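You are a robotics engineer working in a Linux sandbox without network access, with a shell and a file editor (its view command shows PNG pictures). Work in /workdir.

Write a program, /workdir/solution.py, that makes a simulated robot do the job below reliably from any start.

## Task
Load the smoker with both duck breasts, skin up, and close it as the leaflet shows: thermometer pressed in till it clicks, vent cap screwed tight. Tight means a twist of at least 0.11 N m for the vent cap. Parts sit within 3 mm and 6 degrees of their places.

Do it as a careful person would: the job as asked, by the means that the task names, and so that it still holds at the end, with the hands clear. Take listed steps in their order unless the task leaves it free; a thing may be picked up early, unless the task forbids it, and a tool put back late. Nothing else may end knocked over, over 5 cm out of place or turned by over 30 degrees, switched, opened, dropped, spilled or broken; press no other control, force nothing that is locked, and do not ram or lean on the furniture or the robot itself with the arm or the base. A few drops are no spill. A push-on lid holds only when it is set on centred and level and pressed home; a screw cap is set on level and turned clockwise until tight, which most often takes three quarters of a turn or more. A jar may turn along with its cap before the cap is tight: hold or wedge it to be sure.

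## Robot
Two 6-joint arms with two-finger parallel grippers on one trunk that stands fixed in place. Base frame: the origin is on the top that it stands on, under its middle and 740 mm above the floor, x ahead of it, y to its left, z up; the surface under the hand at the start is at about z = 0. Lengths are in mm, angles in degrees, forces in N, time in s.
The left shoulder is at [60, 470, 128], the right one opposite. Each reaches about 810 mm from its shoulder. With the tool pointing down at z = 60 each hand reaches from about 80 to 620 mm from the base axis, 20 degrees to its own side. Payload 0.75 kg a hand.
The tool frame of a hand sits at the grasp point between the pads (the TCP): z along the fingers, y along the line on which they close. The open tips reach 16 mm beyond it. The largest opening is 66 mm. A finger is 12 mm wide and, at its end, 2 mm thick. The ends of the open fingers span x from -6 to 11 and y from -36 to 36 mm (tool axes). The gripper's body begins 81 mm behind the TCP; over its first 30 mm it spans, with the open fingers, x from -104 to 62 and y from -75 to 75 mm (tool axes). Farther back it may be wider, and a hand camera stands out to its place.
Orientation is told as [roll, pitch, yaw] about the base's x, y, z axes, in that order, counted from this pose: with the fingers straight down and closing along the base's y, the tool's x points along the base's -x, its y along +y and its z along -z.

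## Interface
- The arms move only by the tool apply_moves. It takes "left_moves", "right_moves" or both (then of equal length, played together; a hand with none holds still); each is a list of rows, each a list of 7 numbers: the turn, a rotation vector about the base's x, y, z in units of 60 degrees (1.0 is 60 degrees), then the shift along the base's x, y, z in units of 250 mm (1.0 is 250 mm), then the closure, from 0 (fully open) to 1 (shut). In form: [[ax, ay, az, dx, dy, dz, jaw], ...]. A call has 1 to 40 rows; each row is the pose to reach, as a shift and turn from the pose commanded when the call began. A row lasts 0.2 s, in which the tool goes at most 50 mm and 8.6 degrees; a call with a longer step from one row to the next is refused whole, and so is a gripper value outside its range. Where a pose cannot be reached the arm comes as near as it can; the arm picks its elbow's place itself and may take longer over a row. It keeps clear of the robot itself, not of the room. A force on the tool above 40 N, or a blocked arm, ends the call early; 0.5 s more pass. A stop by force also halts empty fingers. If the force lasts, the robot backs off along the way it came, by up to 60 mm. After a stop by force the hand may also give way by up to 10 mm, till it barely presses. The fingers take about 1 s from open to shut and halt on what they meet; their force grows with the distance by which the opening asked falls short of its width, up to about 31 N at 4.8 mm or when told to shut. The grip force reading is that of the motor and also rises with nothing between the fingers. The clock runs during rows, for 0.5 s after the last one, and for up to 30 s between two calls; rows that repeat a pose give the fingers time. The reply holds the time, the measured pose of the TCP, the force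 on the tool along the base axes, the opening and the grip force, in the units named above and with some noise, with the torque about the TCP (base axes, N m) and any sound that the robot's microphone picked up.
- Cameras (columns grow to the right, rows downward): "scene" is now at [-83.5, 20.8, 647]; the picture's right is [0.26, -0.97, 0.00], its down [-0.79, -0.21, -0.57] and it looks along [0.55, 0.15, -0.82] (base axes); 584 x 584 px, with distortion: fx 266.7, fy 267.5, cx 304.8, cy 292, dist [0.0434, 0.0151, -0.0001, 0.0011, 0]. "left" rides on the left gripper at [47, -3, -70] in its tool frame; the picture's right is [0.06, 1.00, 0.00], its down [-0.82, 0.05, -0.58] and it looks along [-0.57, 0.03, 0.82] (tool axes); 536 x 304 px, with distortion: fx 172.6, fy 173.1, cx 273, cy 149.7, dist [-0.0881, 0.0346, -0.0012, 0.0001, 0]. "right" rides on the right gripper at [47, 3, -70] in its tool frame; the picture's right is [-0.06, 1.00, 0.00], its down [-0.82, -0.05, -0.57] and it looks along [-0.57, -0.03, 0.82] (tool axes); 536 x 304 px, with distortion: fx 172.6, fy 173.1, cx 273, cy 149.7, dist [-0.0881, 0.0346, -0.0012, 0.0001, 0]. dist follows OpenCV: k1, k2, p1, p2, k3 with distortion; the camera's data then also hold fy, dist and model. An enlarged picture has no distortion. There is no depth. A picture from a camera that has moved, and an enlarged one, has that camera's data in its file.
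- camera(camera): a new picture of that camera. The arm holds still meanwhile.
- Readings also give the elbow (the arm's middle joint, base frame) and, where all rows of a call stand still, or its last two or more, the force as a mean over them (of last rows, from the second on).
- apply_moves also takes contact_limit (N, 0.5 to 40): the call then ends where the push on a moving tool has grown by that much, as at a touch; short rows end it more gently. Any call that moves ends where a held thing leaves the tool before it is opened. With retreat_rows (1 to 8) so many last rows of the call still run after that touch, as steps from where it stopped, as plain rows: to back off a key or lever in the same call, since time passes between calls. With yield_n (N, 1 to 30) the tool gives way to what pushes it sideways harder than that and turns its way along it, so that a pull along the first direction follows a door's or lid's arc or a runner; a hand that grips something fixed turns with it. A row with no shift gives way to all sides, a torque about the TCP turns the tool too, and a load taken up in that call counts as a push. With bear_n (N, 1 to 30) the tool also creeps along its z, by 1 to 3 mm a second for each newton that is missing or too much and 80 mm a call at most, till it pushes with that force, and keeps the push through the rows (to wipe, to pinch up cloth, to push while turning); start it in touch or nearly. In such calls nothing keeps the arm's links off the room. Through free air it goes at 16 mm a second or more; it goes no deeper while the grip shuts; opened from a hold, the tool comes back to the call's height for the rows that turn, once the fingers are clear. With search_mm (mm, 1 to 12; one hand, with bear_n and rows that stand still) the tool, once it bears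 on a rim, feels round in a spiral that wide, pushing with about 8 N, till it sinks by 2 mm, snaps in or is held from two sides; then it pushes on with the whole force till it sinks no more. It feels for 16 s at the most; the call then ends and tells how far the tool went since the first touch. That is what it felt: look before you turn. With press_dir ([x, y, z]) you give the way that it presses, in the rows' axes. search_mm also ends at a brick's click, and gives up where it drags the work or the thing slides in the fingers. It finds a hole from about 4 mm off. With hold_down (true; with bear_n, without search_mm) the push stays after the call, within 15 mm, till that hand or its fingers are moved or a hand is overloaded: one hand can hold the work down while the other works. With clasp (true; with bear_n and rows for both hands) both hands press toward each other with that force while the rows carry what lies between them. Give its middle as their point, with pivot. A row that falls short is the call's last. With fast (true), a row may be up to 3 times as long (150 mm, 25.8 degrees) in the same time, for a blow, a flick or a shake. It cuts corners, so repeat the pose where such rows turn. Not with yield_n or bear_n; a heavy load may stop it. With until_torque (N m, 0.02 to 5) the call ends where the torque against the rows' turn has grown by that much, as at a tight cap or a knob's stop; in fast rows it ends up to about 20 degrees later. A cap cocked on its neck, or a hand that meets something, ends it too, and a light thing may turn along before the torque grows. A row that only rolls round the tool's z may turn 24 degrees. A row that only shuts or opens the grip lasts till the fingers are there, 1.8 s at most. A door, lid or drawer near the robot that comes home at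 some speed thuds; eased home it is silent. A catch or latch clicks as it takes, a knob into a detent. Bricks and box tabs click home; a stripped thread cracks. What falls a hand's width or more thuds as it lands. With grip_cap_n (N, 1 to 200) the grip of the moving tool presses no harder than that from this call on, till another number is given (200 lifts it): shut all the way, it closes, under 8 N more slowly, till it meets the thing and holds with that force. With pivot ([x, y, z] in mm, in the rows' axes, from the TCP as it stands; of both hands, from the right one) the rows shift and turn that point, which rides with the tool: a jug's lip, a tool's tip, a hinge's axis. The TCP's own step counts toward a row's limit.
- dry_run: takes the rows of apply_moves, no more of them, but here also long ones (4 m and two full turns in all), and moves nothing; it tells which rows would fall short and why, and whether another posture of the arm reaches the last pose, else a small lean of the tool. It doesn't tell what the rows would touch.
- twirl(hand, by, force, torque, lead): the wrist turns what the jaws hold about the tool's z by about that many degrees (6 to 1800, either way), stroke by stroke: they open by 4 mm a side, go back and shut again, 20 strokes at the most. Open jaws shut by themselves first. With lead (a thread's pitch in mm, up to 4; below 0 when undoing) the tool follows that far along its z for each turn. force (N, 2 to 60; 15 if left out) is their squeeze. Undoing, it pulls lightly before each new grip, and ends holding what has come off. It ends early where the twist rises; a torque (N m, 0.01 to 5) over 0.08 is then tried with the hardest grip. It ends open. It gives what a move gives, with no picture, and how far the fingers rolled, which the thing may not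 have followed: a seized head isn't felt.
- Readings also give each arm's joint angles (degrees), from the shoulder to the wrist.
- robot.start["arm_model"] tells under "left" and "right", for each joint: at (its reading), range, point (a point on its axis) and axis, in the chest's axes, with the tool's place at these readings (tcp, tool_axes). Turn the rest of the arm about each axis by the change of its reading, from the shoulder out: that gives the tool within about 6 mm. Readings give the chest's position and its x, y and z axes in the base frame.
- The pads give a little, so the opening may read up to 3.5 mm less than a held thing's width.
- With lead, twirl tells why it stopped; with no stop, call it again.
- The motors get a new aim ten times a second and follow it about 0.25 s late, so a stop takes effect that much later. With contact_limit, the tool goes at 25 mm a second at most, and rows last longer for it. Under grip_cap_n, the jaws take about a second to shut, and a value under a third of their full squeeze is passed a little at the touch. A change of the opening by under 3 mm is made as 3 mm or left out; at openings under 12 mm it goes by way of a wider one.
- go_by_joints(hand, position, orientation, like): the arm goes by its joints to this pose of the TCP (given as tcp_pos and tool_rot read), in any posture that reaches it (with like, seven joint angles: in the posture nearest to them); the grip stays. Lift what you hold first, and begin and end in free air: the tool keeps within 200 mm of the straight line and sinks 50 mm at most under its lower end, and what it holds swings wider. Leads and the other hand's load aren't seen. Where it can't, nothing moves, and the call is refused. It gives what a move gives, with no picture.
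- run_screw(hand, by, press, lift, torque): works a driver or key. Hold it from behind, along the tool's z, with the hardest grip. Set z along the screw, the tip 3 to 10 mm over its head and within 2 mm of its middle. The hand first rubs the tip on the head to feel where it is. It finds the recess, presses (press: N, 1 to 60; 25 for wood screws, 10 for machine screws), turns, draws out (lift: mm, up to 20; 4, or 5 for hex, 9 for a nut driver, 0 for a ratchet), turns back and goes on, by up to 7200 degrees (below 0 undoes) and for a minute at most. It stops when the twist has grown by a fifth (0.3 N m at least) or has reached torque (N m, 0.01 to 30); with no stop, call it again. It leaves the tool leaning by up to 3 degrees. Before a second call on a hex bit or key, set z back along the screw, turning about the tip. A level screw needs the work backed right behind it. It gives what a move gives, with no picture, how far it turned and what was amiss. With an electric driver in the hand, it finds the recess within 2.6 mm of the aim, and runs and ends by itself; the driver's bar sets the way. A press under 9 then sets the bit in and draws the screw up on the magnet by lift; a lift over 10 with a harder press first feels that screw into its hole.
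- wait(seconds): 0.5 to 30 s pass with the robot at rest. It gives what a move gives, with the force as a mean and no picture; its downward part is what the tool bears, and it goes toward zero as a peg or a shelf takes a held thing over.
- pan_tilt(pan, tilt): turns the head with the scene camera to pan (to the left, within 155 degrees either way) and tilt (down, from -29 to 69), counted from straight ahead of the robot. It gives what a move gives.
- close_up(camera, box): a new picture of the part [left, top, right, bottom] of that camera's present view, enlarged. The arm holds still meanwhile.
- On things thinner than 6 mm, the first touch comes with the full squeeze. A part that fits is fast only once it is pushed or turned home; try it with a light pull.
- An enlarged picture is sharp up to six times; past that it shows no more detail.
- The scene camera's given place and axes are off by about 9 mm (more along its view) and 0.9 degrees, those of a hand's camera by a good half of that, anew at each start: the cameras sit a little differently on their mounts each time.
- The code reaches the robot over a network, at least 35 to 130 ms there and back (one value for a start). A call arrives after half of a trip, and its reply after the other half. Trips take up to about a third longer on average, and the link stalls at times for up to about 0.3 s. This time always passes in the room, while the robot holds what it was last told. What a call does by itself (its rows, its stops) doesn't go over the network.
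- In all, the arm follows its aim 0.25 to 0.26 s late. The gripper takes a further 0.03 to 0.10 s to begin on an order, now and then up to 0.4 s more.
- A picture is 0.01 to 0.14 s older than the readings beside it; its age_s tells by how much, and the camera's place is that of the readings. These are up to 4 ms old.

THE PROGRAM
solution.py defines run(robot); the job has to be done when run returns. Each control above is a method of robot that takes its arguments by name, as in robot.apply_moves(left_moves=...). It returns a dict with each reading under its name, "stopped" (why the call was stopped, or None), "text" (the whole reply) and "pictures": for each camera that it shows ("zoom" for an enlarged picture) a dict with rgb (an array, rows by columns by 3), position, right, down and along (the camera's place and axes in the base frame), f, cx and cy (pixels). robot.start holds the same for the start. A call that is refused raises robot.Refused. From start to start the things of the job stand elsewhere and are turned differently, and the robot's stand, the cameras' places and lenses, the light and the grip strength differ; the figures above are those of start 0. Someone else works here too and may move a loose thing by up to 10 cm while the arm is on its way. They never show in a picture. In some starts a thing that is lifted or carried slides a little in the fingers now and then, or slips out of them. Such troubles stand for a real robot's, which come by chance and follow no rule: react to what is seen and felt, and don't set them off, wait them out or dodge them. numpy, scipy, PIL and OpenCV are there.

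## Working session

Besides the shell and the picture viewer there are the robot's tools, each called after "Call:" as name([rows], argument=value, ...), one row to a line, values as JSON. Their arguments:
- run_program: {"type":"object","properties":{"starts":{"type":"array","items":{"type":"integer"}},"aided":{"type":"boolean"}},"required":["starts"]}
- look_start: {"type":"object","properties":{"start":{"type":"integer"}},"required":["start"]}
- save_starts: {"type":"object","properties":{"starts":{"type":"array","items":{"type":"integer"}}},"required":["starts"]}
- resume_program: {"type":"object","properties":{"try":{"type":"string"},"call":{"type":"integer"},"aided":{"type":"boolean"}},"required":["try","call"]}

Start 0 reads:
t: 0.0
left_tcp_pos: [355.7, 404.0, 280.1]
left_tool_rot: [0.2, 0.5, 0.0]
left_wrist_force: [-0.6, -0.5, 0.8]
left_moment: [-0.01, 0.06, 0.03]
left_width: 66.0
left_gripper_force: 0.0
left_joint angles: [12.6, -9.6, 0.0, 90.8, -0.1, 99.4, 12.6]
left_elbow: [68.1, 468.1, 434.2]
right_tcp_pos: [395.8, -469.3, 204.3]
right_tool_rot: [0.1, 0.6, -0.1]
right_wrist_force: [-0.4, 0.3, 0.1]
right_moment: [-0.03, 0.0, -0.02]
right_width: 66.0
right_gripper_force: 0.1
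right_joint angles: [0.1, -3.8, 0.0, 99.1, 0.1, 85.4, 0.1]
right_elbow: [98.9, -470.1, 431.1]
chest position: [-0.1, 0.0, 128.1]
chest axes: [[1.0, 0.0, 0.0], [0.0, 1.0, 0.0], [0.0, 0.0, 1.0]]
head pan, tilt: [15.2, 55.1]
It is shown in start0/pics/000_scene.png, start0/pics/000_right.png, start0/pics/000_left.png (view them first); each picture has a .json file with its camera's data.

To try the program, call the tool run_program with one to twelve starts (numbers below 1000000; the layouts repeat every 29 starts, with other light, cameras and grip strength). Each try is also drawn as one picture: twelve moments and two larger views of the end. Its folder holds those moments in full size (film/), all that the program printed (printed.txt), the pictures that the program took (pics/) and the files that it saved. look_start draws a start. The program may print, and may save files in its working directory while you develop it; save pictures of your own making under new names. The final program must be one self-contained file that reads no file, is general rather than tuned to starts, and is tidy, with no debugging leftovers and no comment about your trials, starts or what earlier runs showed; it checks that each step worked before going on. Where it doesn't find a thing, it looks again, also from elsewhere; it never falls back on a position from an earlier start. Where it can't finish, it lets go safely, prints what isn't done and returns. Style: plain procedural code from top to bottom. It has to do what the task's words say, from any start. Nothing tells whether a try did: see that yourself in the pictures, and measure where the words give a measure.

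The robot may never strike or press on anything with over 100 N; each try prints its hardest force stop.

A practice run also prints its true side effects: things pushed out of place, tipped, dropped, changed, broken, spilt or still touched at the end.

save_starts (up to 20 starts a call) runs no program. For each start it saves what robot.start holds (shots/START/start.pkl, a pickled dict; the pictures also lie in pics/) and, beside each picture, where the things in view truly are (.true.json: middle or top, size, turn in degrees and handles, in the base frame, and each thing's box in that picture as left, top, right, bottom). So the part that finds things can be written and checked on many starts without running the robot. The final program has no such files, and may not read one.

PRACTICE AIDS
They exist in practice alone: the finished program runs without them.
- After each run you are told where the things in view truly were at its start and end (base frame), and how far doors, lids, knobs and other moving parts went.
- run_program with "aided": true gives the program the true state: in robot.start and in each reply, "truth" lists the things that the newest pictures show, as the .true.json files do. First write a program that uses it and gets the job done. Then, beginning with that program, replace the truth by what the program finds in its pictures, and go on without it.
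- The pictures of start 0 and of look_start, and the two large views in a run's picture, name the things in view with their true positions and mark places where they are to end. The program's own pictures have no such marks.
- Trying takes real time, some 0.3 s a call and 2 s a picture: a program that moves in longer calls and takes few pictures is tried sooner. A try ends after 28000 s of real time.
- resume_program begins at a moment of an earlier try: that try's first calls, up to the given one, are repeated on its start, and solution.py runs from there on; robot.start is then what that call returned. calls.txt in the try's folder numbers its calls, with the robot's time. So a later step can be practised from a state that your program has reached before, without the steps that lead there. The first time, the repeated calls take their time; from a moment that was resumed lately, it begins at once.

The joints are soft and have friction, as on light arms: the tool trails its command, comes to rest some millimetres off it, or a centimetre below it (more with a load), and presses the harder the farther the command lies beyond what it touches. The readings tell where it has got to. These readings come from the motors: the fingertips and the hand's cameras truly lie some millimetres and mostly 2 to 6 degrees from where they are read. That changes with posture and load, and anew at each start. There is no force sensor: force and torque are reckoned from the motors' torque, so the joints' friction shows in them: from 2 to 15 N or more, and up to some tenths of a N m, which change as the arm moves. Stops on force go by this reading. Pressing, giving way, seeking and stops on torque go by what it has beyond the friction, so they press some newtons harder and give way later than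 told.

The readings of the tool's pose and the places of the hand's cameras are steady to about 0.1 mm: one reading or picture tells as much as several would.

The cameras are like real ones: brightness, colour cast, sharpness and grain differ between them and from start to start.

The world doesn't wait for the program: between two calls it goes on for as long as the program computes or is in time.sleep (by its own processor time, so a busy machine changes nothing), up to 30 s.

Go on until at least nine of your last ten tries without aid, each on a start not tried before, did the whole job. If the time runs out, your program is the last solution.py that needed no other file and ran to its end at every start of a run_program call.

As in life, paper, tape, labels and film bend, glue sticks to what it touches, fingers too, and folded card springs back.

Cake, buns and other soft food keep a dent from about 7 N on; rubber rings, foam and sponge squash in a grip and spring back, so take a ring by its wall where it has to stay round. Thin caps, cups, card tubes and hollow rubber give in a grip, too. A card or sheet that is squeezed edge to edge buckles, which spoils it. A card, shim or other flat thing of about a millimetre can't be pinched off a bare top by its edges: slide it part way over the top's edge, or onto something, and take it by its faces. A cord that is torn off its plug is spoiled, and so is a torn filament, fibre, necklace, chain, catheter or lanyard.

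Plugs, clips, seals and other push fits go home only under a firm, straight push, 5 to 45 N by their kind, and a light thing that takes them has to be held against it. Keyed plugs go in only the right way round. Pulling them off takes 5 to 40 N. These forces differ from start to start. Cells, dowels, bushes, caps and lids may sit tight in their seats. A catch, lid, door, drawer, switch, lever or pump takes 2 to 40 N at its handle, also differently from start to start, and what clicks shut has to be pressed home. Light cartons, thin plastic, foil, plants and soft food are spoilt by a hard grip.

```bash
cd /workdir; ls -laR . | head -50; cat start0/pics/*.json; nproc; free -g; python3 -c "import cv2, scipy, numpy; print(cv2.__version__, scipy.__version__, numpy.__version__)"
```

```text
.:
total 16
drwxr-xr-x  4 agent agent 4096 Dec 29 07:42 .
drwxr-xr-x 22 root  root  4096 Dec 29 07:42 ..
drwxr-xr-x  2 agent agent 4096 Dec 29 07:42 pics
drwxr-xr-x  3 agent agent 4096 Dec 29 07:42 start0

./pics:
total 8
drwxr-xr-x 2 agent agent 4096 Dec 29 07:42 .
drwxr-xr-x 4 agent agent 4096 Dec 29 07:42 ..

./start0:
total 12
drwxr-xr-x 3 agent agent 4096 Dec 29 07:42 .
drwxr-xr-x 4 agent agent 4096 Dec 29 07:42 ..
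drwxr-xr-x 2 agent agent 4096 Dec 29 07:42 pics

./start0/pics:
total 896
drwxr-xr-x 2 agent agent   4096 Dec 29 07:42 .
drwxr-xr-x 3 agent agent   4096 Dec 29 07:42 ..
-rw-r--r-- 1 agent agent    274 Jan  1  1970 000_left.json
-rw-r--r-- 1 agent agent 266050 Jan  1  1970 000_left.png
-rw-r--r-- 1 agent agent    275 Jan  1  1970 000_right.json
-rw-r--r-- 1 agent agent 188704 Jan  1  1970 000_right.png
-rw-r--r-- 1 agent agent    270 Jan  1  1970 000_scene.json
-rw-r--r-- 1 agent agent 436523 Jan  1  1970 000_scene.png
{"position": [309.1, 400.6, 351.1], "right": [-0.0597, 0.9982, 0.0041], "down": [0.8213, 0.0469, 0.5687], "along": [0.5675, 0.0374, -0.8226], "f": 172.6, "cx": 273.0, "cy": 149.7, "fy": 173.1, "dist": [-0.0881, 0.0346, -0.0012, 0.0001, 0], "model": "radial", "age_s": 0.015}{"position": [349.7, -465.6, 275.2], "right": [0.0618, 0.9981, 0.0002], "down": [0.8227, -0.051, 0.5662], "along": [0.5651, -0.0348, -0.8243], "f": 172.6, "cx": 273.0, "cy": 149.7, "fy": 173.1, "dist": [-0.0881, 0.0346, -0.0012, 0.0001, 0], "model": "radial", "age_s": 0.044}{"position": [-83.5, 20.8, 647.0], "right": [0.2618, -0.9651, 0.0], "down": [-0.7914, -0.2147, -0.5724], "along": [0.5524, 0.1498, -0.82], "f": 266.7, "cx": 304.8, "cy": 292.0, "fy": 267.5, "dist": [0.0434, 0.0151, -0.0001, 0.0011, 0], "model": "radial", "age_s": 0.026}2
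               total        used        free      shared  buff/cache   available
Mem:               3           0           3           0           0           3
Swap:              0           0           0
4.12.0 1.16.1 2.3.5
```

View /workdir/start0/pics/000_scene.png

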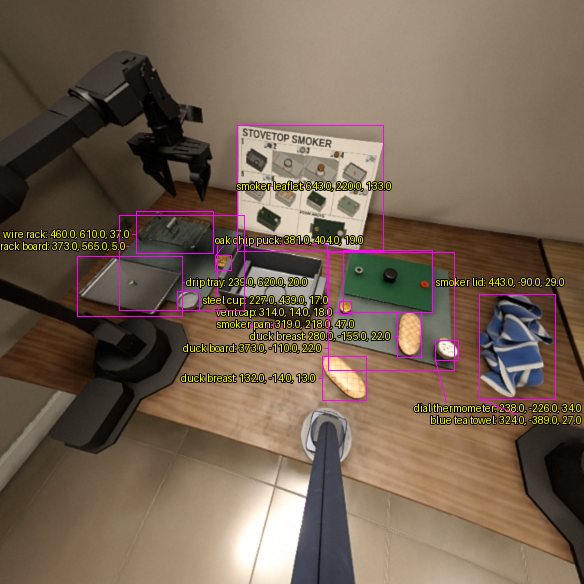

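View /workdir/start0/pics/000_right.png

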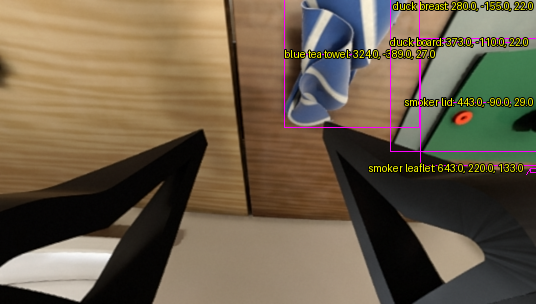

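View /workdir/start0/pics/000_left.png

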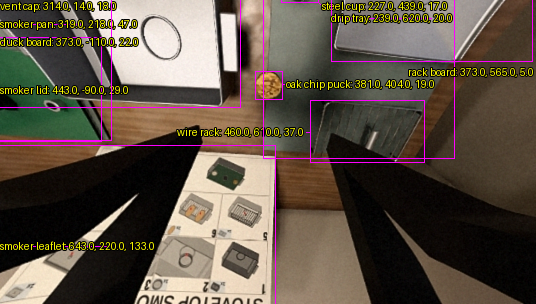

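Call:
save_starts(starts=[0,1,2,3,4,5,6,7,8,9,10,11,12,13,14,15,16,17,18,19])

```text
shots/0: start.pkl, pics/000_scene.true.json, pics/000_right.true.json, pics/000_left.true.json
shots/1: start.pkl, pics/000_scene.true.json, pics/000_right.true.json, pics/000_left.true.json
shots/2: start.pkl, pics/000_scene.true.json, pics/000_right.true.json, pics/000_left.true.json
shots/3: start.pkl, pics/000_scene.true.json, pics/000_right.true.json, pics/000_left.true.json
shots/4: start.pkl, pics/000_scene.true.json, pics/000_right.true.json, pics/000_left.true.json
shots/5: start.pkl, pics/000_scene.true.json, pics/000_right.true.json, pics/000_left.true.json
shots/6: start.pkl, pics/000_scene.true.json, pics/000_right.true.json, pics/000_left.true.json
shots/7: start.pkl, pics/000_scene.true.json, pics/000_right.true.json, pics/000_left.true.json
shots/8: start.pkl, pics/000_scene.true.json, pics/000_right.true.json, pics/000_left.true.json
shots/9: start.pkl, pics/000_scene.true.json, pics/000_right.true.json, pics/000_left.true.json
shots/10: start.pkl, pics/000_scene.true.json, pics/000_right.true.json, pics/000_left.true.json
shots/11: start.pkl, pics/000_scene.true.json, pics/000_right.true.json, pics/000_left.true.json
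shots/12: start.pkl, pics/000_scene.true.json, pics/000_right.true.json, pics/000_left.true.json
shots/13: start.pkl, pics/000_scene.true.json, pics/000_right.true.json, pics/000_left.true.json
shots/14: start.pkl, pics/000_scene.true.json, pics/000_right.true.json, pics/000_left.true.json
shots/15: start.pkl, pics/000_scene.true.json, pics/000_right.true.json, pics/000_left.true.json
shots/16: start.pkl, pics/000_scene.true.json, pics/000_right.true.json, pics/000_left.true.json
shots/17: start.pkl, pics/000_scene.true.json, pics/000_right.true.json, pics/000_left.true.json
shots/18: start.pkl, pics/000_scene.true.json, pics/000_right.true.json, pics/000_left.true.json
shots/19: start.pkl, pics/000_scene.true.json, pics/000_right.true.json, pics/000_left.true.json
```

Call:
look_start(start=1)

```text
t: 0.0
left_tcp_pos: [338.1, 105.9, 234.1]
left_tool_rot: [0.6, 0.5, 0.0]
left_wrist_force: [-0.3, 1.0, -0.1]
left_moment: [0.05, 0.01, 0.0]
left_width: 66.0
left_gripper_force: 0.1
left_joint angles: [52.6, 21.4, 0.0, 59.3, 0.1, 100.1, 52.5]
left_elbow: [160.0, 338.9, 386.0]
right_tcp_pos: [305.3, -180.7, 294.9]
right_tool_rot: [-0.5, 0.4, 0.2]
right_wrist_force: [0.1, -0.2, -0.3]
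right_moment: [0.01, -0.01, -0.01]
right_width: 66.0
right_gripper_force: 0.1
right_joint angles: [49.7, 6.0, 0.0, 69.6, 0.0, 105.1, 49.6]
right_elbow: [118.9, -400.8, 420.0]
chest position: [-0.1, 0.1, 128.1]
chest axes: [[1.0, 0.0004, 0.0], [-0.0004, 1.0, 0.0], [0.0, 0.0, 1.0]]
head pan, tilt: [2.9, 58.2]
pictures: runs/002_start1/pics/000_scene.png, runs/002_start1/pics/000_right.png, runs/002_start1/pics/000_left.png
```

```bash
cd /workdir; ls shots/0 shots/0/pics; cat shots/0/pics/000_scene.true.json; echo; python3 -c "
import pickle
d=pickle.load(open('shots/0/start.pkl','rb'))
for k,v in d.items():
    if k=='pictures':
        for c,p in v.items():
            print(c,{kk:(vv if kk!='rgb' else vv.shape) for kk,vv in p.items()})
    else: print(k,repr(v))
"
```

```text
shots/0:
pics
start.pkl

shots/0/pics:
000_left.json
000_left.png
000_left.true.json
000_right.json
000_right.png
000_right.true.json
000_scene.json
000_scene.png
000_scene.true.json
{"time_s": 0.0, "things": [{"name": "smoker pan", "centre": [319.0, 218.0, 47.0], "size": [284.0, 165.0, 94.0], "yaw": -89.0, "tilt": 0, "foot_top_z": [0.0, 94.0], "box": [217, 244, 327, 327]}, {"name": "steel cup", "centre": [227.0, 439.0, 17.0], "size": [56.0, 56.0, 16.0], "yaw": -53.0, "tilt": 0, "foot_top_z": [9.0, 25.0], "box": [177, 291, 199, 310]}, {"name": "oak chip puck", "centre": [381.0, 404.0, 19.0], "size": [47.0, 47.0, 19.0], "yaw": 178.0, "tilt": 0, "foot_top_z": [9.0, 28.0], "box": [215, 255, 231, 270]}, {"name": "drip tray", "centre": [239.0, 620.0, 20.0], "size": [226.0, 151.0, 21.0], "yaw": 90.0, "tilt": 0, "foot_top_z": [9.0, 30.0], "box": [77, 256, 182, 316]}, {"name": "wire rack", "centre": [460.0, 610.0, 37.0], "size": [203.0, 130.0, 56.0], "yaw": -90.0, "tilt": 0, "foot_top_z": [9.0, 65.0], "box":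 [136, 211, 213, 253]}, {"name": "duck breast", "centre": [132.0, -14.0, 13.0], "size": [55.0, 122.0, 26.0], "yaw": 147.0, "tilt": 0, "foot_top_z": [0.0, 26.0], "box": [322, 356, 366, 400]}, {"name": "duck breast", "centre": [280.0, -155.0, 22.0], "size": [55.0, 122.0, 26.0], "yaw": -93.0, "tilt": 0, "foot_top_z": [9.0, 35.0], "box": [397, 312, 421, 357]}, {"name": "smoker lid", "centre": [443.0, -90.0, 29.0], "size": [240.0, 165.0, 39.0], "yaw": -90.0, "tilt": 0, "foot_top_z": [9.0, 48.0], "box": [343, 250, 432, 312]}, {"name": "dial thermometer", "centre": [238.0, -226.0, 34.0], "size": [44.0, 44.0, 50.0], "yaw": -90.0, "tilt": 11, "foot_top_z": [3.0, 64.0], "box": [435, 340, 458, 360]}, {"name": "vent cap", "centre": [314.0, 14.0, 18.0], "size": [32.0, 32.0, 17.0], "yaw": -3.0, "tilt": 0, "foot_top_z": [9.0, 26.0], "box": [339, 301, 351, 314]}, {"name": "blue tea towel", "centre": [324.0, -389.0, 27.0], "corners": [[188.0, -376.0, 10.0], [459.0, -451.0, 16.0], [464.0, -375.0, 4.0], [218.0, -320.0, 1.0]], "top_z": 80.0, "own_corners": [[218.0, -320.0, 1.0], [353.0, -393.0, 1.0], [464.0, -375.0, 4.0], [229.0, -360.0, 38.0]], "lies_open": 0.15, "box": [479, 294, 555, 399]}, {"name": "rack board", "centre": [373.0, 565.0, 5.0], "size": [330.0, 310.0, 9.0], "yaw": -90.0, "tilt": 0, "foot_top_z": [0.0, 9.0], "box": [119, 215, 244, 310]}, {"name": "smoker leaflet", "centre": [643.0, 220.0, 133.0], "size": [420.0, 193.0, 265.0], "yaw": -90.0, "tilt": 0, "foot_top_z": [0.0, 265.0], "box": [237, 125, 383, 251]}, {"name": "duck board", "centre": [373.0, -110.0, 22.0], "size": [300.0, 310.0, 43.0], "yaw": -90.0, "tilt": 0, "foot_top_z": [0.0, 43.0], "box": [328, 252, 454, 370]}]}
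stopped None
text 't: 0.0\nleft_tcp_pos: [355.7, 404.0, 280.1]\nleft_tool_rot: [0.2, 0.5, 0.0]\nleft_wrist_force: [-0.6, -0.5, 0.8]\nleft_moment: [-0.01, 0.06, 0.03]\nleft_width: 66.0\nleft_gripper_force: 0.0\nleft_joint angles: [12.6, -9.6, 0.0, 90.8, -0.1, 99.4, 12.6]\nleft_elbow: [68.1, 468.1, 434.2]\nright_tcp_pos: [395.8, -469.3, 204.3]\nright_tool_rot: [0.1, 0.6, -0.1]\nright_wrist_force: [-0.4, 0.3, 0.1]\nright_moment: [-0.03, 0.0, -0.02]\nright_width: 66.0\nright_gripper_force: 0.1\nright_joint angles: [0.1, -3.8, 0.0, 99.1, 0.1, 85.4, 0.1]\nright_elbow: [98.9, -470.1, 431.1]\nchest position: [-0.1, 0.0, 128.1]\nchest axes: [[1.0, 0.0, 0.0], [0.0, 1.0, 0.0], [0.0, 0.0, 1.0]]\nhead pan, tilt: [15.2, 55.1]'
t 0.0
left_tcp_pos [355.7, 404.0, 280.1]
left_tool_rot [0.2, 0.5, 0.0]
left_wrist_force [-0.6, -0.5, 0.8]
left_moment [-0.01, 0.06, 0.03]
left_width 66.0
left_gripper_force 0.0
left_joint angles [12.6, -9.6, 0.0, 90.8, -0.1, 99.4, 12.6]
left_elbow [68.1, 468.1, 434.2]
right_tcp_pos [395.8, -469.3, 204.3]
right_tool_rot [0.1, 0.6, -0.1]
right_wrist_force [-0.4, 0.3, 0.1]
right_moment [-0.03, 0.0, -0.02]
right_width 66.0
right_gripper_force 0.1
right_joint angles [0.1, -3.8, 0.0, 99.1, 0.1, 85.4, 0.1]
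right_elbow [98.9, -470.1, 431.1]
chest position [-0.1, 0.0, 128.1]
chest axes [[1.0, 0.0, 0.0], [0.0, 1.0, 0.0], [0.0, 0.0, 1.0]]
head pan, tilt [15.2, 55.1]
scene {'position': array([-83.5,  20.8, 647. ]), 'right': array([ 0.2618, -0.9651,  0.    ]), 'down': array([-0.7914, -0.2147, -0.5724]), 'along': array([ 0.5524,  0.1498, -0.82  ]), 'f': 266.7, 'cx': 304.8, 'cy': 292.0, 'fy': 267.5, 'dist': array([ 0.0434,  0.0151, -0.0001,  0.0011,  0.    ]), 'model': 'radial', 'age_s': 0.026, 'rgb': (584, 584, 3)}
right {'position': array([ 349.7, -465.6,  275.2]), 'right': array([6.180e-02, 9.981e-01, 2.000e-04]), 'down': array([ 0.8227, -0.051 ,  0.5662]), 'along': array([ 0.5651, -0.0348, -0.8243]), 'f': 172.6, 'cx': 273.0, 'cy': 149.7, 'fy': 173.1, 'dist': array([-0.0881,  0.0346, -0.0012,  0.0001,  0.    ]), 'model': 'radial', 'age_s': 0.044, 'rgb': (304, 536, 3)}
left {'position': array([309.1, 400.6, 351.1]), 'right': array([-0.0597,  0.9982,  0.0041]), 'down': array([0.8213, 0.0469, 0.5687]), 'along': array([ 0.5675,  0.0374, -0.8226]), 'f': 172.6, 'cx': 273.0, 'cy': 149.7, 'fy': 173.1, 'dist': array([-0.0881,  0.0346, -0.0012,  0.0001,  0.    ]), 'model': 'radial', 'age_s': 0.015, 'rgb': (304, 536, 3)}
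arm_model {'left': {'at': [12.64, -9.65, 0.0, 90.83, -0.12, 99.37, 12.57], 'range': [[-175.0, 175.0], [-104.0, 70.0], [0.0, 0.0], [2.0, 178.0], [-175.0, 175.0], [-105.0, 126.0], [-175.0, 175.0]], 'point': [[60.0, 470.0, -48.0], [60.0, 470.0, 0.0], [60.0, 470.0, 0.0], [68.2, 468.2, 305.8], [261.1, 424.9, 336.4], [357.5, 403.3, 351.8], [356.5, 403.7, 247.0]], 'axis': [[0.0, 0.0, -1.0], [0.2189, 0.9757, 0.0], [0.0, 0.0, 0.0], [0.2189, 0.9757, 0.0], [-0.9642, 0.2163, -0.1534], [0.2186, 0.9758, 0.002], [0.009, -0.0041, 1.0]], 'slides': [False, False, False, False, False, False, False], 'tcp': [355.8, 404.1, 152.0], 'tool_axes': [[-1.0, 0.0001, 0.0082], [0.0002, 1.0, 0.0041], [-0.0082, 0.0041, -1.0]]}, 'right': {'at': [0.08, -3.84, 0.0, 99.07, 0.07, 85.45, 0.13], 'range': [[-175.0, 175.0], [-104.0, 70.0], [0.0, 0.0], [2.0, 178.0], [-175.0, 175.0], [-105.0, 126.0], [-175.0, 175.0]], 'point': [[60.0, -470.0, -48.0], [60.0, -470.0, 0.0], [60.0, -470.0, 0.0], [99.3, -469.9, 303.4], [298.5, -469.7, 285.1], [398.1, -469.5, 276.0], [396.8, -469.4, 171.3]], 'axis': [[0.0, 0.0, 1.0], [-0.0015, 1.0, 0.0], [0.0, 0.0, 0.0], [-0.0015, 1.0, 0.0], [0.9958, 0.0015, -0.0912], [-0.0013, 1.0, 0.0013], [-0.0118, 0.0012, -0.9999]], 'slides': [False, False, False, False, False, False, False], 'tcp': [395.8, -469.3, 76.3], 'tool_axes': [[-0.9999, 0.0018, 0.011], [0.0018, 1.0, 0.0012], [-0.011, 0.0012, -0.9999]]}}
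```

View /workdir/runs/002_start1/pics/000_scene.png

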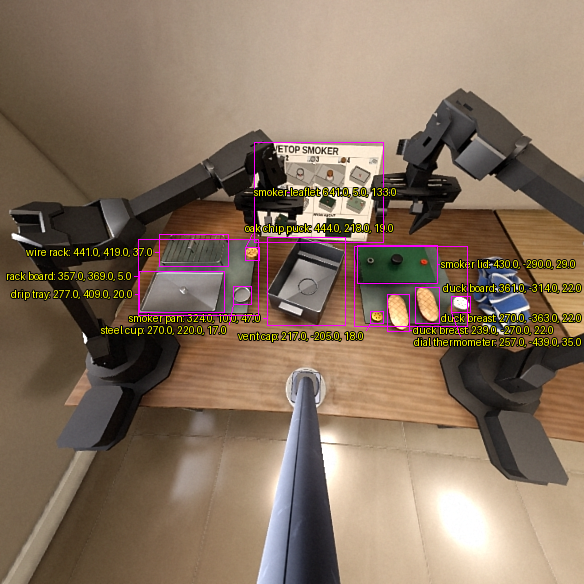

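Call:
save_starts(starts=[20,21,22,23,24,25,26,27,28])

```text
shots/20: start.pkl, pics/000_scene.true.json, pics/000_right.true.json, pics/000_left.true.json
shots/21: start.pkl, pics/000_scene.true.json, pics/000_right.true.json, pics/000_left.true.json
shots/22: start.pkl, pics/000_scene.true.json, pics/000_right.true.json, pics/000_left.true.json
shots/23: start.pkl, pics/000_scene.true.json, pics/000_right.true.json, pics/000_left.true.json
shots/24: start.pkl, pics/000_scene.true.json, pics/000_right.true.json, pics/000_left.true.json
shots/25: start.pkl, pics/000_scene.true.json, pics/000_right.true.json, pics/000_left.true.json
shots/26: start.pkl, pics/000_scene.true.json, pics/000_right.true.json, pics/000_left.true.json
shots/27: start.pkl, pics/000_scene.true.json, pics/000_right.true.json, pics/000_left.true.json
shots/28: start.pkl, pics/000_scene.true.json, pics/000_right.true.json, pics/000_left.true.json
```

```bash
cd /workdir; python3 -c "
import json,pickle
import numpy as np, cv2
for s in range(29):
    T={}
    for c in ['scene','left','right']:
        for t in json.load(open(f'shots/{s}/pics/000_{c}.true.json'))['things']:
            T[(t['name'],tuple(t['centre']))]=t
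    d=pickle.load(open(f'shots/{s}/start.pkl','rb'))
    print('---',s,d['left_tcp_pos'],d['right_tcp_pos'],d['head pan, tilt'],d['pictures']['scene']['position'],d['arm_model']['left']['point'][1], d['chest position'])
    print('; '.join(f\"{t['name']} {[int(x) for x in t['centre']]} {t.get('yaw')}\" for t in T.values()))
"
```

```text
--- 0 [355.7, 404.0, 280.1] [395.8, -469.3, 204.3] [15.2, 55.1] [-83.5  20.8 647. ] [60.0, 470.0, 0.0] [-0.1, 0.0, 128.1]
smoker pan [319, 218, 47] -89.0; steel cup [227, 439, 17] -53.0; oak chip puck [381, 404, 19] 178.0; drip tray [239, 620, 20] 90.0; wire rack [460, 610, 37] -90.0; duck breast [132, -14, 13] 147.0; duck breast [280, -155, 22] -93.0; smoker lid [443, -90, 29] -90.0; dial thermometer [238, -226, 34] -90.0; vent cap [314, 14, 18] -3.0; blue tea towel [324, -389, 27] None; rack board [373, 565, 5] -90.0; smoker leaflet [643, 220, 133] -90.0; duck board [373, -110, 22] -90.0
--- 1 [338.1, 105.9, 234.1] [305.3, -180.7, 294.9] [2.9, 58.2] [-84.7   3.8 642.8] [60.0, 470.0, 0.0] [-0.1, 0.1, 128.1]
smoker pan [324, 10, 47] 161.0; steel cup [270, 220, 17] 68.0; oak chip puck [444, 218, 19] 156.0; drip tray [277, 409, 20] -87.0; wire rack [441, 419, 37] -87.0; duck breast [239, -270, 22] -91.0; duck breast [270, -363, 22] -90.0; smoker lid [430, -290, 29] -87.0; dial thermometer [257, -439, 35] -87.0; vent cap [217, -205, 18] 34.0; duck board [361, -314, 22] -87.0; smoker leaflet [641, 5, 133] -91.0; rack board [357, 369, 5] -87.0
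--- 2 [314.2, 164.4, 235.0] [339.4, -102.5, 234.0] [2.3, 61.4] [-88.9   2.8 638.7] [60.0, 470.0, 0.0] [0.0, 0.0, 128.0]
smoker pan [386, 74, 47] -90.0; steel cup [263, 285, 17] -90.0; oak chip puck [457, 293, 19] -101.0; drip tray [295, 460, 20] -90.0; wire rack [460, 460, 37] -90.0; duck breast [100, -114, 13] 0.0; duck breast [280, -305, 22] -93.0; smoker lid [493, -291, 29] 13.0; dial thermometer [297, -470, 27] -130.0; vent cap [134, -333, 9] 116.0; duck board [373, -260, 22] -90.0; rack board [373, 415, 5] -90.0; smoker leaflet [651, 86, 133] -90.0
--- 3 [295.7, 296.9, 352.8] [395.7, -469.8, 204.3] [17.8, 52.0] [-80.9  25.4 651.5] [60.0, 470.0, 0.0] [0.1, 0.1, 127.9]
smoker pan [348, 236, 47] -160.0; steel cup [263, 435, 17] -90.0; oak chip puck [458, 437, 19] -20.0; drip tray [242, 627, 20] -11.0; wire rack [460, 610, 37] -90.0; duck breast [309, -28, 22] -171.0; duck breast [280, -155, 22] -93.0; smoker lid [443, -90, 29] -90.0; dial thermometer [263, -230, 35] -90.0; vent cap [182, -33, 9] 52.0; blue tea towel [324, -389, 27] None; duck board [373, -110, 22] -90.0; smoker leaflet [648, 229, 133] -89.0; rack board [373, 565, 5] -90.0
--- 4 [354.2, 222.4, 235.3] [324.2, -144.0, 278.6] [8.3, 59.3] [-86.8  10.6 641.4] [60.0, 470.0, 0.0] [-0.0, -0.1, 128.0]
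smoker pan [333, 65, 47] -155.0; steel cup [294, 300, 17] -90.0; oak chip puck [431, 294, 19] -98.0; drip tray [296, 476, 20] -93.0; wire rack [460, 460, 37] -90.0; duck breast [199, -296, 19] -73.0; duck breast [314, -337, 22] 6.0; smoker lid [443, -249, 29] -89.0; dial thermometer [233, -377, 22] -16.0; vent cap [260, -123, 18] -74.0; duck board [373, -270, 22] -89.0; rack board [373, 415, 5] -90.0; smoker leaflet [646, 106, 133] -90.0
--- 5 [288.7, 31.2, 233.2] [378.1, -264.1, 235.0] [0.6, 58.6] [-85.1   0.8 642.3] [60.0, 470.0, 0.0] [-0.1, 0.0, 128.0]
smoker pan [324, -90, 47] -1.0; steel cup [386, 205, 17] -172.0; oak chip puck [181, 180, 19] 92.0; drip tray [245, 360, 20] -90.0; wire rack [410, 360, 37] -90.0; duck breast [151, -226, 20] 85.0; duck breast [265, -447, 22] -1.0; smoker lid [451, -389, 29] -102.0; dial thermometer [280, -314, 22] 96.0; vent cap [20, -275, 9] 73.0; duck board [323, -360, 22] -90.0; smoker leaflet [593, -24, 133] -91.0; rack board [323, 315, 5] -90.0; blue tea towel [274, -639, 27] None
--- 6 [313.1, 379.4, 261.9] [396.0, -469.7, 204.2] [12.4, 61.7] [-90.8  15.2 638.3] [60.0, 470.0, 0.0] [-0.0, 0.0, 128.2]
smoker pan [337, 217, 47] -145.0; steel cup [220, 425, 17] 9.0; oak chip puck [455, 449, 19] 50.0; drip tray [252, 629, 20] -60.0; wire rack [460, 610, 37] -90.0; duck breast [280, -65, 22] -85.0; duck breast [172, -174, 18] 101.0; smoker lid [443, -90, 29] -90.0; dial thermometer [349, -321, 25] 169.0; vent cap [73, -58, 9] 63.0; blue tea towel [324, -389, 27] None; rack board [373, 565, 5] -90.0; smoker leaflet [652, 222, 133] -90.0; duck board [373, -110, 22] -90.0
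--- 7 [286.9, 208.5, 283.0] [352.1, -40.6, 233.1] [12.3, 61.5] [-90.6  15.2 638.6] [60.0, 470.0, 0.0] [0.0, -0.0, 128.0]
smoker pan [352, 121, 47] -156.0; steel cup [227, 335, 17] 62.0; oak chip puck [414, 305, 19] -158.0; drip tray [295, 510, 20] -90.0; wire rack [460, 510, 37] -90.0; duck breast [146, -105, 13] -169.0; duck breast [133, -290, 13] -24.0; smoker lid [523, -221, 29] 8.0; dial thermometer [349, -216, 22] -44.0; vent cap [325, -151, 18] -158.0; duck board [373, -210, 22] -90.0; smoker leaflet [648, 131, 133] -90.0; rack board [373, 465, 5] -90.0
--- 8 [279.3, 80.6, 276.6] [325.4, -140.2, 235.1] [2.3, 54.5] [-80.    3.2 647.9] [60.0, 470.0, 0.0] [-0.0, -0.0, 128.0]
smoker pan [313, 39, 47] 23.0; steel cup [263, 235, 17] -90.0; oak chip puck [341, 227, 19] -65.0; drip tray [295, 410, 20] -90.0; wire rack [460, 410, 37] -90.0; duck breast [256, -272, 22] -84.0; duck breast [258, -362, 22] -92.0; smoker lid [420, -294, 29] -89.0; dial thermometer [242, -437, 35] -89.0; vent cap [297, -182, 18] 67.0; duck board [350, -315, 22] -89.0; smoker leaflet [643, 17, 133] -90.0; rack board [373, 365, 5] -90.0
--- 9 [254.2, 362.6, 317.8] [395.6, -470.2, 204.5] [14.5, 56.1] [-84.4  19.5 645.6] [60.0, 470.0, 0.0] [-0.1, -0.0, 127.7]
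smoker pan [317, 215, 47] -89.0; steel cup [281, 417, 17] -108.0; oak chip puck [376, 437, 19] -89.0; drip tray [237, 628, 20] 88.0; wire rack [442, 623, 37] -88.0; duck breast [245, -62, 22] 82.0; duck breast [279, -155, 22] -91.0; smoker lid [439, -83, 29] -88.0; dial thermometer [265, -231, 35] -88.0; vent cap [217, 12, 18] 33.0; blue tea towel [324, -389, 27] None; rack board [357, 574, 5] -88.0; duck board [370, -106, 22] -88.0
--- 10 [337.8, 108.6, 259.5] [300.5, -186.9, 260.1] [3.8, 50.1] [-75.    5.6 654.3] [60.0, 470.0, 0.0] [-0.1, -0.0, 128.0]
smoker pan [315, -21, 47] 168.0; steel cup [253, 178, 13] -173.0; oak chip puck [423, 189, 15] 125.0; drip tray [293, 410, 20] -90.0; wire rack [458, 411, 37] -90.0; duck breast [268, -267, 22] -82.0; duck breast [272, -357, 22] -90.0; smoker lid [432, -283, 29] -87.0; dial thermometer [260, -433, 35] -87.0; vent cap [271, -204, 18] 104.0; duck board [363, -307, 22] -87.0; smoker leaflet [643, 20, 133] -90.0; rack board [371, 366, 5] -90.0
--- 11 [320.8, 151.5, 234.4] [328.2, -133.0, 261.8] [3.9, 54.1] [-79.7   5.5 648.4] [60.0, 470.0, 0.0] [0.1, -0.1, 128.1]
smoker pan [332, 19, 47] -46.0; steel cup [266, 243, 17] -90.0; oak chip puck [385, 259, 19] -32.0; drip tray [296, 418, 20] -90.0; wire rack [461, 420, 37] -90.0; duck breast [271, -267, 22] -84.0; duck breast [232, -358, 22] 81.0; smoker lid [435, -289, 29] -89.0; dial thermometer [257, -432, 35] -89.0; vent cap [138, -223, 9] 18.0; duck board [365, -311, 22] -89.0; rack board [374, 374, 5] -90.0; smoker leaflet [651, 9, 133] -90.0
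--- 12 [329.0, 131.0, 234.8] [323.2, -145.8, 259.2] [0.8, 64.2] [-92.7   0.9 635.3] [60.0, 470.0, 0.0] [-0.2, -0.1, 128.1]
smoker pan [351, 14, 47] -18.0; steel cup [236, 225, 17] -103.0; oak chip puck [404, 232, 19] -96.0; drip tray [288, 395, 20] -89.0; wire rack [453, 399, 37] -89.0; duck breast [280, -265, 22] -85.0; duck breast [280, -355, 22] -93.0; smoker lid [443, -290, 29] -90.0; dial thermometer [263, -430, 35] -90.0; vent cap [125, -333, 9] -83.0; duck board [373, -310, 22] -90.0; rack board [367, 352, 5] -89.0; smoker leaflet [643, 20, 133] -90.0
--- 13 [326.8, 138.2, 281.8] [336.3, -110.3, 234.8] [3.1, 53.0] [-78.3   4.5 650. ] [60.0, 470.0, 0.0] [0.0, 0.1, 128.0]
smoker pan [383, 34, 47] 2.0; steel cup [224, 235, 17] 128.0; oak chip puck [433, 250, 19] 168.0; drip tray [293, 406, 20] -89.0; wire rack [458, 408, 37] -89.0; duck breast [280, -265, 22] -85.0; duck breast [137, -271, 13] 168.0; smoker lid [477, -351, 29] 72.0; dial thermometer [263, -430, 35] -90.0; vent cap [174, -152, 9] -41.0; duck board [373, -310, 22] -90.0; smoker leaflet [643, 20, 133] -90.0; rack board [372, 362, 5] -89.0
--- 14 [340.8, 97.9, 234.1] [323.1, -146.5, 234.8] [3.7, 62.6] [-90.7   4.5 637.3] [60.0, 470.0, 0.0] [0.0, 0.0, 128.0]
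smoker pan [353, 0, 47] 25.0; steel cup [218, 225, 17] -167.0; oak chip puck [348, 196, 16] -125.0; drip tray [288, 414, 20] -90.0; wire rack [453, 415, 37] -90.0; duck breast [266, -215, 22] 122.0; duck breast [280, -355, 22] -93.0; smoker lid [443, -290, 29] -90.0; dial thermometer [280, -434, 34] -152.0; vent cap [86, -263, 9] -15.0; duck board [373, -310, 22] -90.0; smoker leaflet [644, 31, 133] -90.0; rack board [366, 370, 5] -90.0
--- 15 [290.3, 302.1, 333.9] [395.8, -469.4, 204.2] [18.0, 56.4] [-86.1  24.  645.3] [60.0, 470.0, 0.0] [-0.0, -0.1, 128.0]
smoker pan [308, 220, 47] -90.0; steel cup [455, 352, 8] -38.0; oak chip puck [294, 429, 19] -96.0; drip tray [240, 614, 20] 100.0; wire rack [445, 599, 37] -99.0; duck breast [254, -65, 22] -80.0; duck breast [263, -155, 22] -88.0; smoker lid [419, -75, 29] -85.0; dial thermometer [253, -231, 35] -85.0; vent cap [295, 6, 18] 82.0; blue tea towel [324, -389, 27] None; duck board [351, -101, 22] -85.0; rack board [352, 568, 5] -99.0; smoker leaflet [643, 220, 133] -90.0
--- 16 [348.6, 232.0, 235.7] [351.7, -46.4, 232.4] [11.4, 58.8] [-86.8  14.8 642. ] [60.0, 470.0, 0.0] [0.1, 0.1, 128.0]
smoker pan [328, 140, 47] -10.0; steel cup [220, 311, 17] -12.0; oak chip puck [335, 345, 19] 84.0; drip tray [294, 505, 20] -91.0; wire rack [459, 502, 37] -91.0; duck breast [280, -165, 22] -85.0; duck breast [165, -265, 13] -5.0; smoker lid [443, -190, 29] -90.0; dial thermometer [263, -330, 35] -90.0; vent cap [166, -87, 9] 41.0; duck board [373, -210, 22] -90.0; rack board [371, 459, 5] -91.0; smoker leaflet [642, 140, 133] -90.0
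--- 17 [312.1, 166.9, 235.4] [322.1, -147.3, 234.6] [2.4, 57.3] [-83.6   3.1 644. ] [60.0, 470.0, 0.0] [0.0, -0.1, 127.9]
smoker pan [372, 65, 47] -15.0; steel cup [263, 235, 17] -90.0; oak chip puck [341, 224, 19] -164.0; drip tray [295, 410, 20] -90.0; wire rack [460, 410, 37] -90.0; duck breast [280, -265, 22] -85.0; duck breast [280, -355, 22] -93.0; smoker lid [523, -329, 29] -12.0; dial thermometer [263, -430, 35] -90.0; vent cap [219, -167, 15] 30.0; duck board [373, -310, 22] -90.0; rack board [373, 365, 5] -90.0; smoker leaflet [643, 20, 133] -90.0
--- 18 [299.4, 190.0, 271.6] [289.3, -21.1, 232.6] [14.3, 57.3] [-85.9  18.9 644.1] [60.0, 470.0, 0.0] [-0.0, 0.1, 128.1]
smoker pan [357, 118, 47] -92.0; steel cup [280, 331, 17] -6.0; oak chip puck [397, 336, 19] -121.0; drip tray [264, 529, 20] 115.0; wire rack [456, 528, 37] -88.0; duck breast [280, -165, 22] -85.0; duck breast [280, -255, 22] -93.0; smoker lid [443, -190, 29] -90.0; dial thermometer [283, -333, 22] 99.0; vent cap [171, -50, 9] -36.0; duck board [373, -210, 22] -90.0; smoker leaflet [650, 147, 133] -89.0; rack board [370, 480, 5] -88.0
--- 19 [338.3, 105.6, 233.3] [306.8, -176.7, 234.2] [2.3, 59.0] [-85.8   3.  641.8] [60.0, 470.0, 0.0] [0.2, -0.1, 128.0]
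smoker pan [308, 20, 47] -90.0; steel cup [219, 259, 17] 131.0; oak chip puck [332, 210, 19] -97.0; drip tray [285, 428, 20] -90.0; wire rack [451, 413, 37] -89.0; duck breast [209, -202, 20] 7.0; duck breast [280, -355, 22] -93.0; smoker lid [490, -325, 29] 175.0; dial thermometer [263, -430, 35] -90.0; vent cap [282, -173, 18] 92.0; duck board [373, -310, 22] -90.0; smoker leaflet [646, 36, 133] -89.0; rack board [364, 367, 5] -89.0
--- 20 [326.4, 138.7, 235.0] [279.7, -73.5, 261.6] [9.0, 57.4] [-84.5  11.9 644. ] [60.0, 470.0, 0.0] [0.0, -0.1, 128.0]
smoker pan [343, 71, 47] -154.0; steel cup [306, 273, 17] -25.0; oak chip puck [430, 279, 19] 111.0; drip tray [295, 460, 20] -90.0; wire rack [460, 460, 37] -90.0; duck breast [282, -168, 22] 106.0; duck breast [280, -305, 22] -93.0; smoker lid [511, -297, 29] 91.0; dial thermometer [363, -381, 22] -111.0; vent cap [154, -135, 9] 96.0; duck board [373, -260, 22] -90.0; smoker leaflet [647, 132, 133] -88.0; rack board [373, 415, 5] -90.0
--- 21 [420.3, 338.3, 233.9] [288.5, -25.6, 232.4] [12.5, 66.7] [-97.9  13.7 632.5] [60.0, 470.0, 0.0] [0.0, 0.1, 127.8]
smoker pan [308, 120, 47] -90.0; steel cup [448, 320, 17] 14.0; oak chip puck [279, 306, 19] 97.0; drip tray [295, 510, 20] -90.0; wire rack [460, 510, 37] -90.0; duck breast [264, -167, 22] -86.0; duck breast [263, -257, 22] -94.0; smoker lid [495, -243, 29] -22.0; dial thermometer [126, -311, 25] 37.0; vent cap [215, -69, 18] 23.0; rack board [373, 465, 5] -90.0; duck board [357, -213, 22] -91.0; smoker leaflet [649, 123, 133] -90.0
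--- 22 [307.0, 176.6, 234.7] [351.0, -47.7, 233.3] [12.4, 60.6] [-89.4  15.6 639.7] [60.0, 470.0, 0.0] [-0.1, 0.0, 127.9]
smoker pan [371, 121, 47] -141.0; steel cup [224, 334, 17] -157.0; oak chip puck [425, 316, 19] -3.0; drip tray [244, 517, 20] -92.0; wire rack [460, 510, 37] -90.0; duck breast [134, -158, 13] 71.0; duck breast [124, -303, 13] 33.0; smoker lid [447, -207, 29] -89.0; dial thermometer [263, -330, 35] -90.0; vent cap [300, -152, 18] 163.0; duck board [373, -210, 22] -90.0; smoker leaflet [643, 120, 133] -90.0; rack board [373, 465, 5] -90.0
--- 23 [315.1, 162.5, 235.4] [278.6, -79.0, 276.2] [6.6, 54.0] [-79.9   9.2 648.6] [60.0, 470.0, 0.0] [0.0, -0.1, 128.0]
smoker pan [349, 35, 47] 7.0; steel cup [263, 285, 17] -90.0; oak chip puck [404, 307, 19] -155.0; drip tray [297, 469, 20] -92.0; wire rack [460, 460, 37] -90.0; duck breast [132, -144, 13] 3.0; duck breast [280, -305, 22] -93.0; smoker lid [480, -295, 29] 70.0; dial thermometer [263, -380, 35] -90.0; vent cap [309, -129, 18] 155.0; duck board [373, -260, 22] -90.0; rack board [373, 415, 5] -90.0; smoker leaflet [643, 70, 133] -90.0
--- 24 [288.2, 37.7, 275.3] [294.9, -196.5, 284.5] [-1.0, 57.4] [-83.5  -1.4 643.9] [60.0, 470.0, 0.0] [-0.1, 0.1, 128.0]
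smoker pan [340, -12, 47] -13.0; steel cup [216, 187, 17] 140.0; oak chip puck [370, 174, 19] -56.0; drip tray [291, 367, 20] -92.0; wire rack [456, 362, 37] -92.0; duck breast [280, -315, 22] -85.0; duck breast [280, -405, 22] -93.0; smoker lid [443, -340, 29] -90.0; dial thermometer [263, -480, 35] -90.0; vent cap [153, -210, 9] -41.0; duck board [373, -360, 22] -90.0; rack board [368, 320, 5] -92.0; smoker leaflet [652, -11, 133] -90.0
--- 25 [339.0, 245.3, 255.4] [344.0, -85.1, 234.0] [12.7, 61.1] [-88.2  16.2 635.2] [60.0, 470.0, 0.0] [-0.1, 0.1, 128.1]
smoker pan [326, 85, 47] -175.0; steel cup [291, 298, 14] -154.0; oak chip puck [395, 300, 17] -165.0; drip tray [294, 518, 20] -92.0; wire rack [459, 514, 37] -92.0; duck breast [125, -157, 13] 158.0; duck breast [280, -255, 22] -93.0; smoker lid [509, -257, 27] 103.0; dial thermometer [274, -342, 35] -100.0; vent cap [127, -285, 9] -170.0; duck board [373, -210, 22] -90.0; rack board [371, 471, 5] -92.0; smoker leaflet [643, 120, 133] -90.0; blue tea towel [324, -489, 27] None
--- 26 [280.2, 77.2, 272.8] [360.5, -212.5, 235.1] [-2.7, 57.1] [-83.3  -3.7 644.3] [60.0, 470.0, 0.0] [0.0, 0.1, 128.0]
smoker pan [371, 27, 47] -7.0; steel cup [236, 219, 17] 19.0; oak chip puck [397, 225, 19] 175.0; drip tray [295, 410, 20] -90.0; wire rack [460, 410, 37] -90.0; duck breast [280, -265, 22] -85.0; duck breast [280, -355, 22] -93.0; smoker lid [443, -290, 29] -90.0; dial thermometer [292, -523, 27] 141.0; vent cap [168, -205, 9] 105.0; duck board [373, -310, 22] -90.0; smoker leaflet [644, 57, 133] -90.0; rack board [373, 365, 5] -90.0; blue tea towel [324, -590, 26] None
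--- 27 [320.1, 151.4, 256.0] [314.2, -164.5, 234.2] [7.3, 53.4] [-79.4  10.4 649.3] [60.0, 470.0, 0.0] [0.1, 0.1, 127.8]
smoker pan [314, 27, 47] -88.0; steel cup [263, 235, 17] -90.0; oak chip puck [436, 214, 19] -177.0; drip tray [254, 428, 20] -100.0; wire rack [460, 410, 37] -90.0; duck breast [224, -260, 22] -108.0; duck breast [280, -355, 22] -93.0; smoker lid [443, -290, 29] -90.0; dial thermometer [263, -430, 35] -90.0; vent cap [257, -154, 15] 28.0; duck board [373, -310, 22] -90.0; rack board [373, 365, 5] -90.0; smoker leaflet [641, -27, 133] -90.0
--- 28 [343.8, 86.0, 233.5] [300.2, -189.6, 303.1] [-0.9, 61.0] [-88.4  -1.1 639.1] [60.0, 470.0, 0.0] [0.2, -0.1, 127.9]
smoker pan [313, -64, 47] -17.0; steel cup [262, 148, 17] 29.0; oak chip puck [429, 184, 19] -39.0; drip tray [278, 354, 20] -87.0; wire rack [443, 363, 37] -87.0; duck breast [280, -315, 22] -85.0; duck breast [280, -405, 22] -93.0; smoker lid [443, -340, 29] -90.0; dial thermometer [263, -480, 35] -90.0; vent cap [50, -245, 9] 14.0; rack board [358, 314, 5] -87.0; smoker leaflet [648, -37, 133] -91.0; duck board [373, -360, 22] -90.0
```

```bash
cd /workdir; mkdir -p view; python3 -c "
import pickle
import numpy as np, cv2
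for g in range(4):
    ims=[]
    for s in range(g*8,min(29,g*8+8)):
        d=pickle.load(open(f'shots/{s}/start.pkl','rb'))
        im=d['pictures']['scene']['rgb'][90:430,:,::-1].copy()
        cv2.putText(im,str(s),(5,25),0,0.8,(0,255,255),2)
        ims.append(im)
    while len(ims)<8: ims.append(ims[0]*0)
    cv2.imwrite(f'view/all{g}.png',np.vstack([np.hstack(ims[i:i+2]) for i in range(0,8,2)]))
"
```

```text
(no output)
```

View /workdir/view/all0.png

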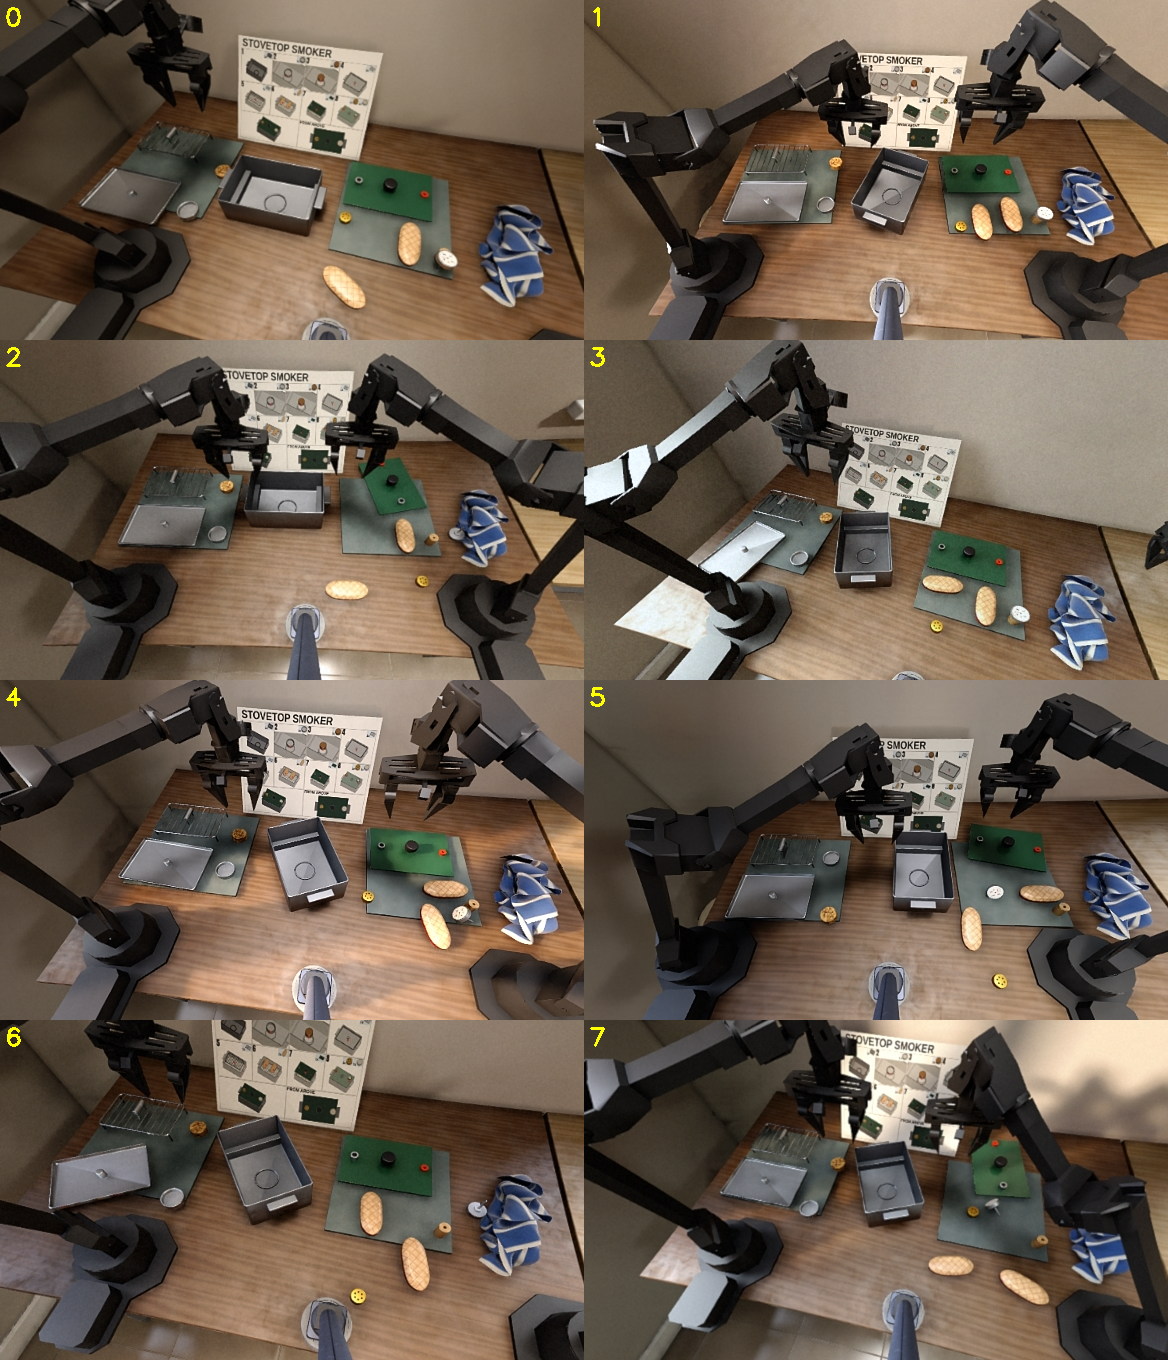

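```bash
cd /workdir; cat > solution.py <<'EOF'
import numpy as np, cv2
def run(robot):
    def save(n, r):
        cv2.imwrite(n+'.png', r['pictures']['zoom']['rgb'][:,:,::-1])
        p=r['pictures']['zoom']
        print(n,{k:(v if k!='rgb' else v.shape) for k,v in p.items()})
    save('leaf', robot.close_up(camera='scene', box=[230,115,390,260]))
    save('leaf1', robot.close_up(camera='scene', box=[232,120,322,210]))
    save('leaf2', robot.close_up(camera='scene', box=[300,125,390,215]))
    save('leaf3', robot.close_up(camera='scene', box=[232,170,322,260]))
    save('leaf4', robot.close_up(camera='scene', box=[295,170,385,260]))
    save('pan', robot.close_up(camera='scene', box=[210,225,340,345]))
    save('lid', robot.close_up(camera='scene', box=[330,240,470,380]))
    save('rack', robot.close_up(camera='scene', box=[70,190,240,330]))
    r=robot.close_up(camera='scene', box=[410,325,470,385])
    save('th', r)
    print(r['text'])
    print(r.keys())
EOF
```

```text
(no output)
```

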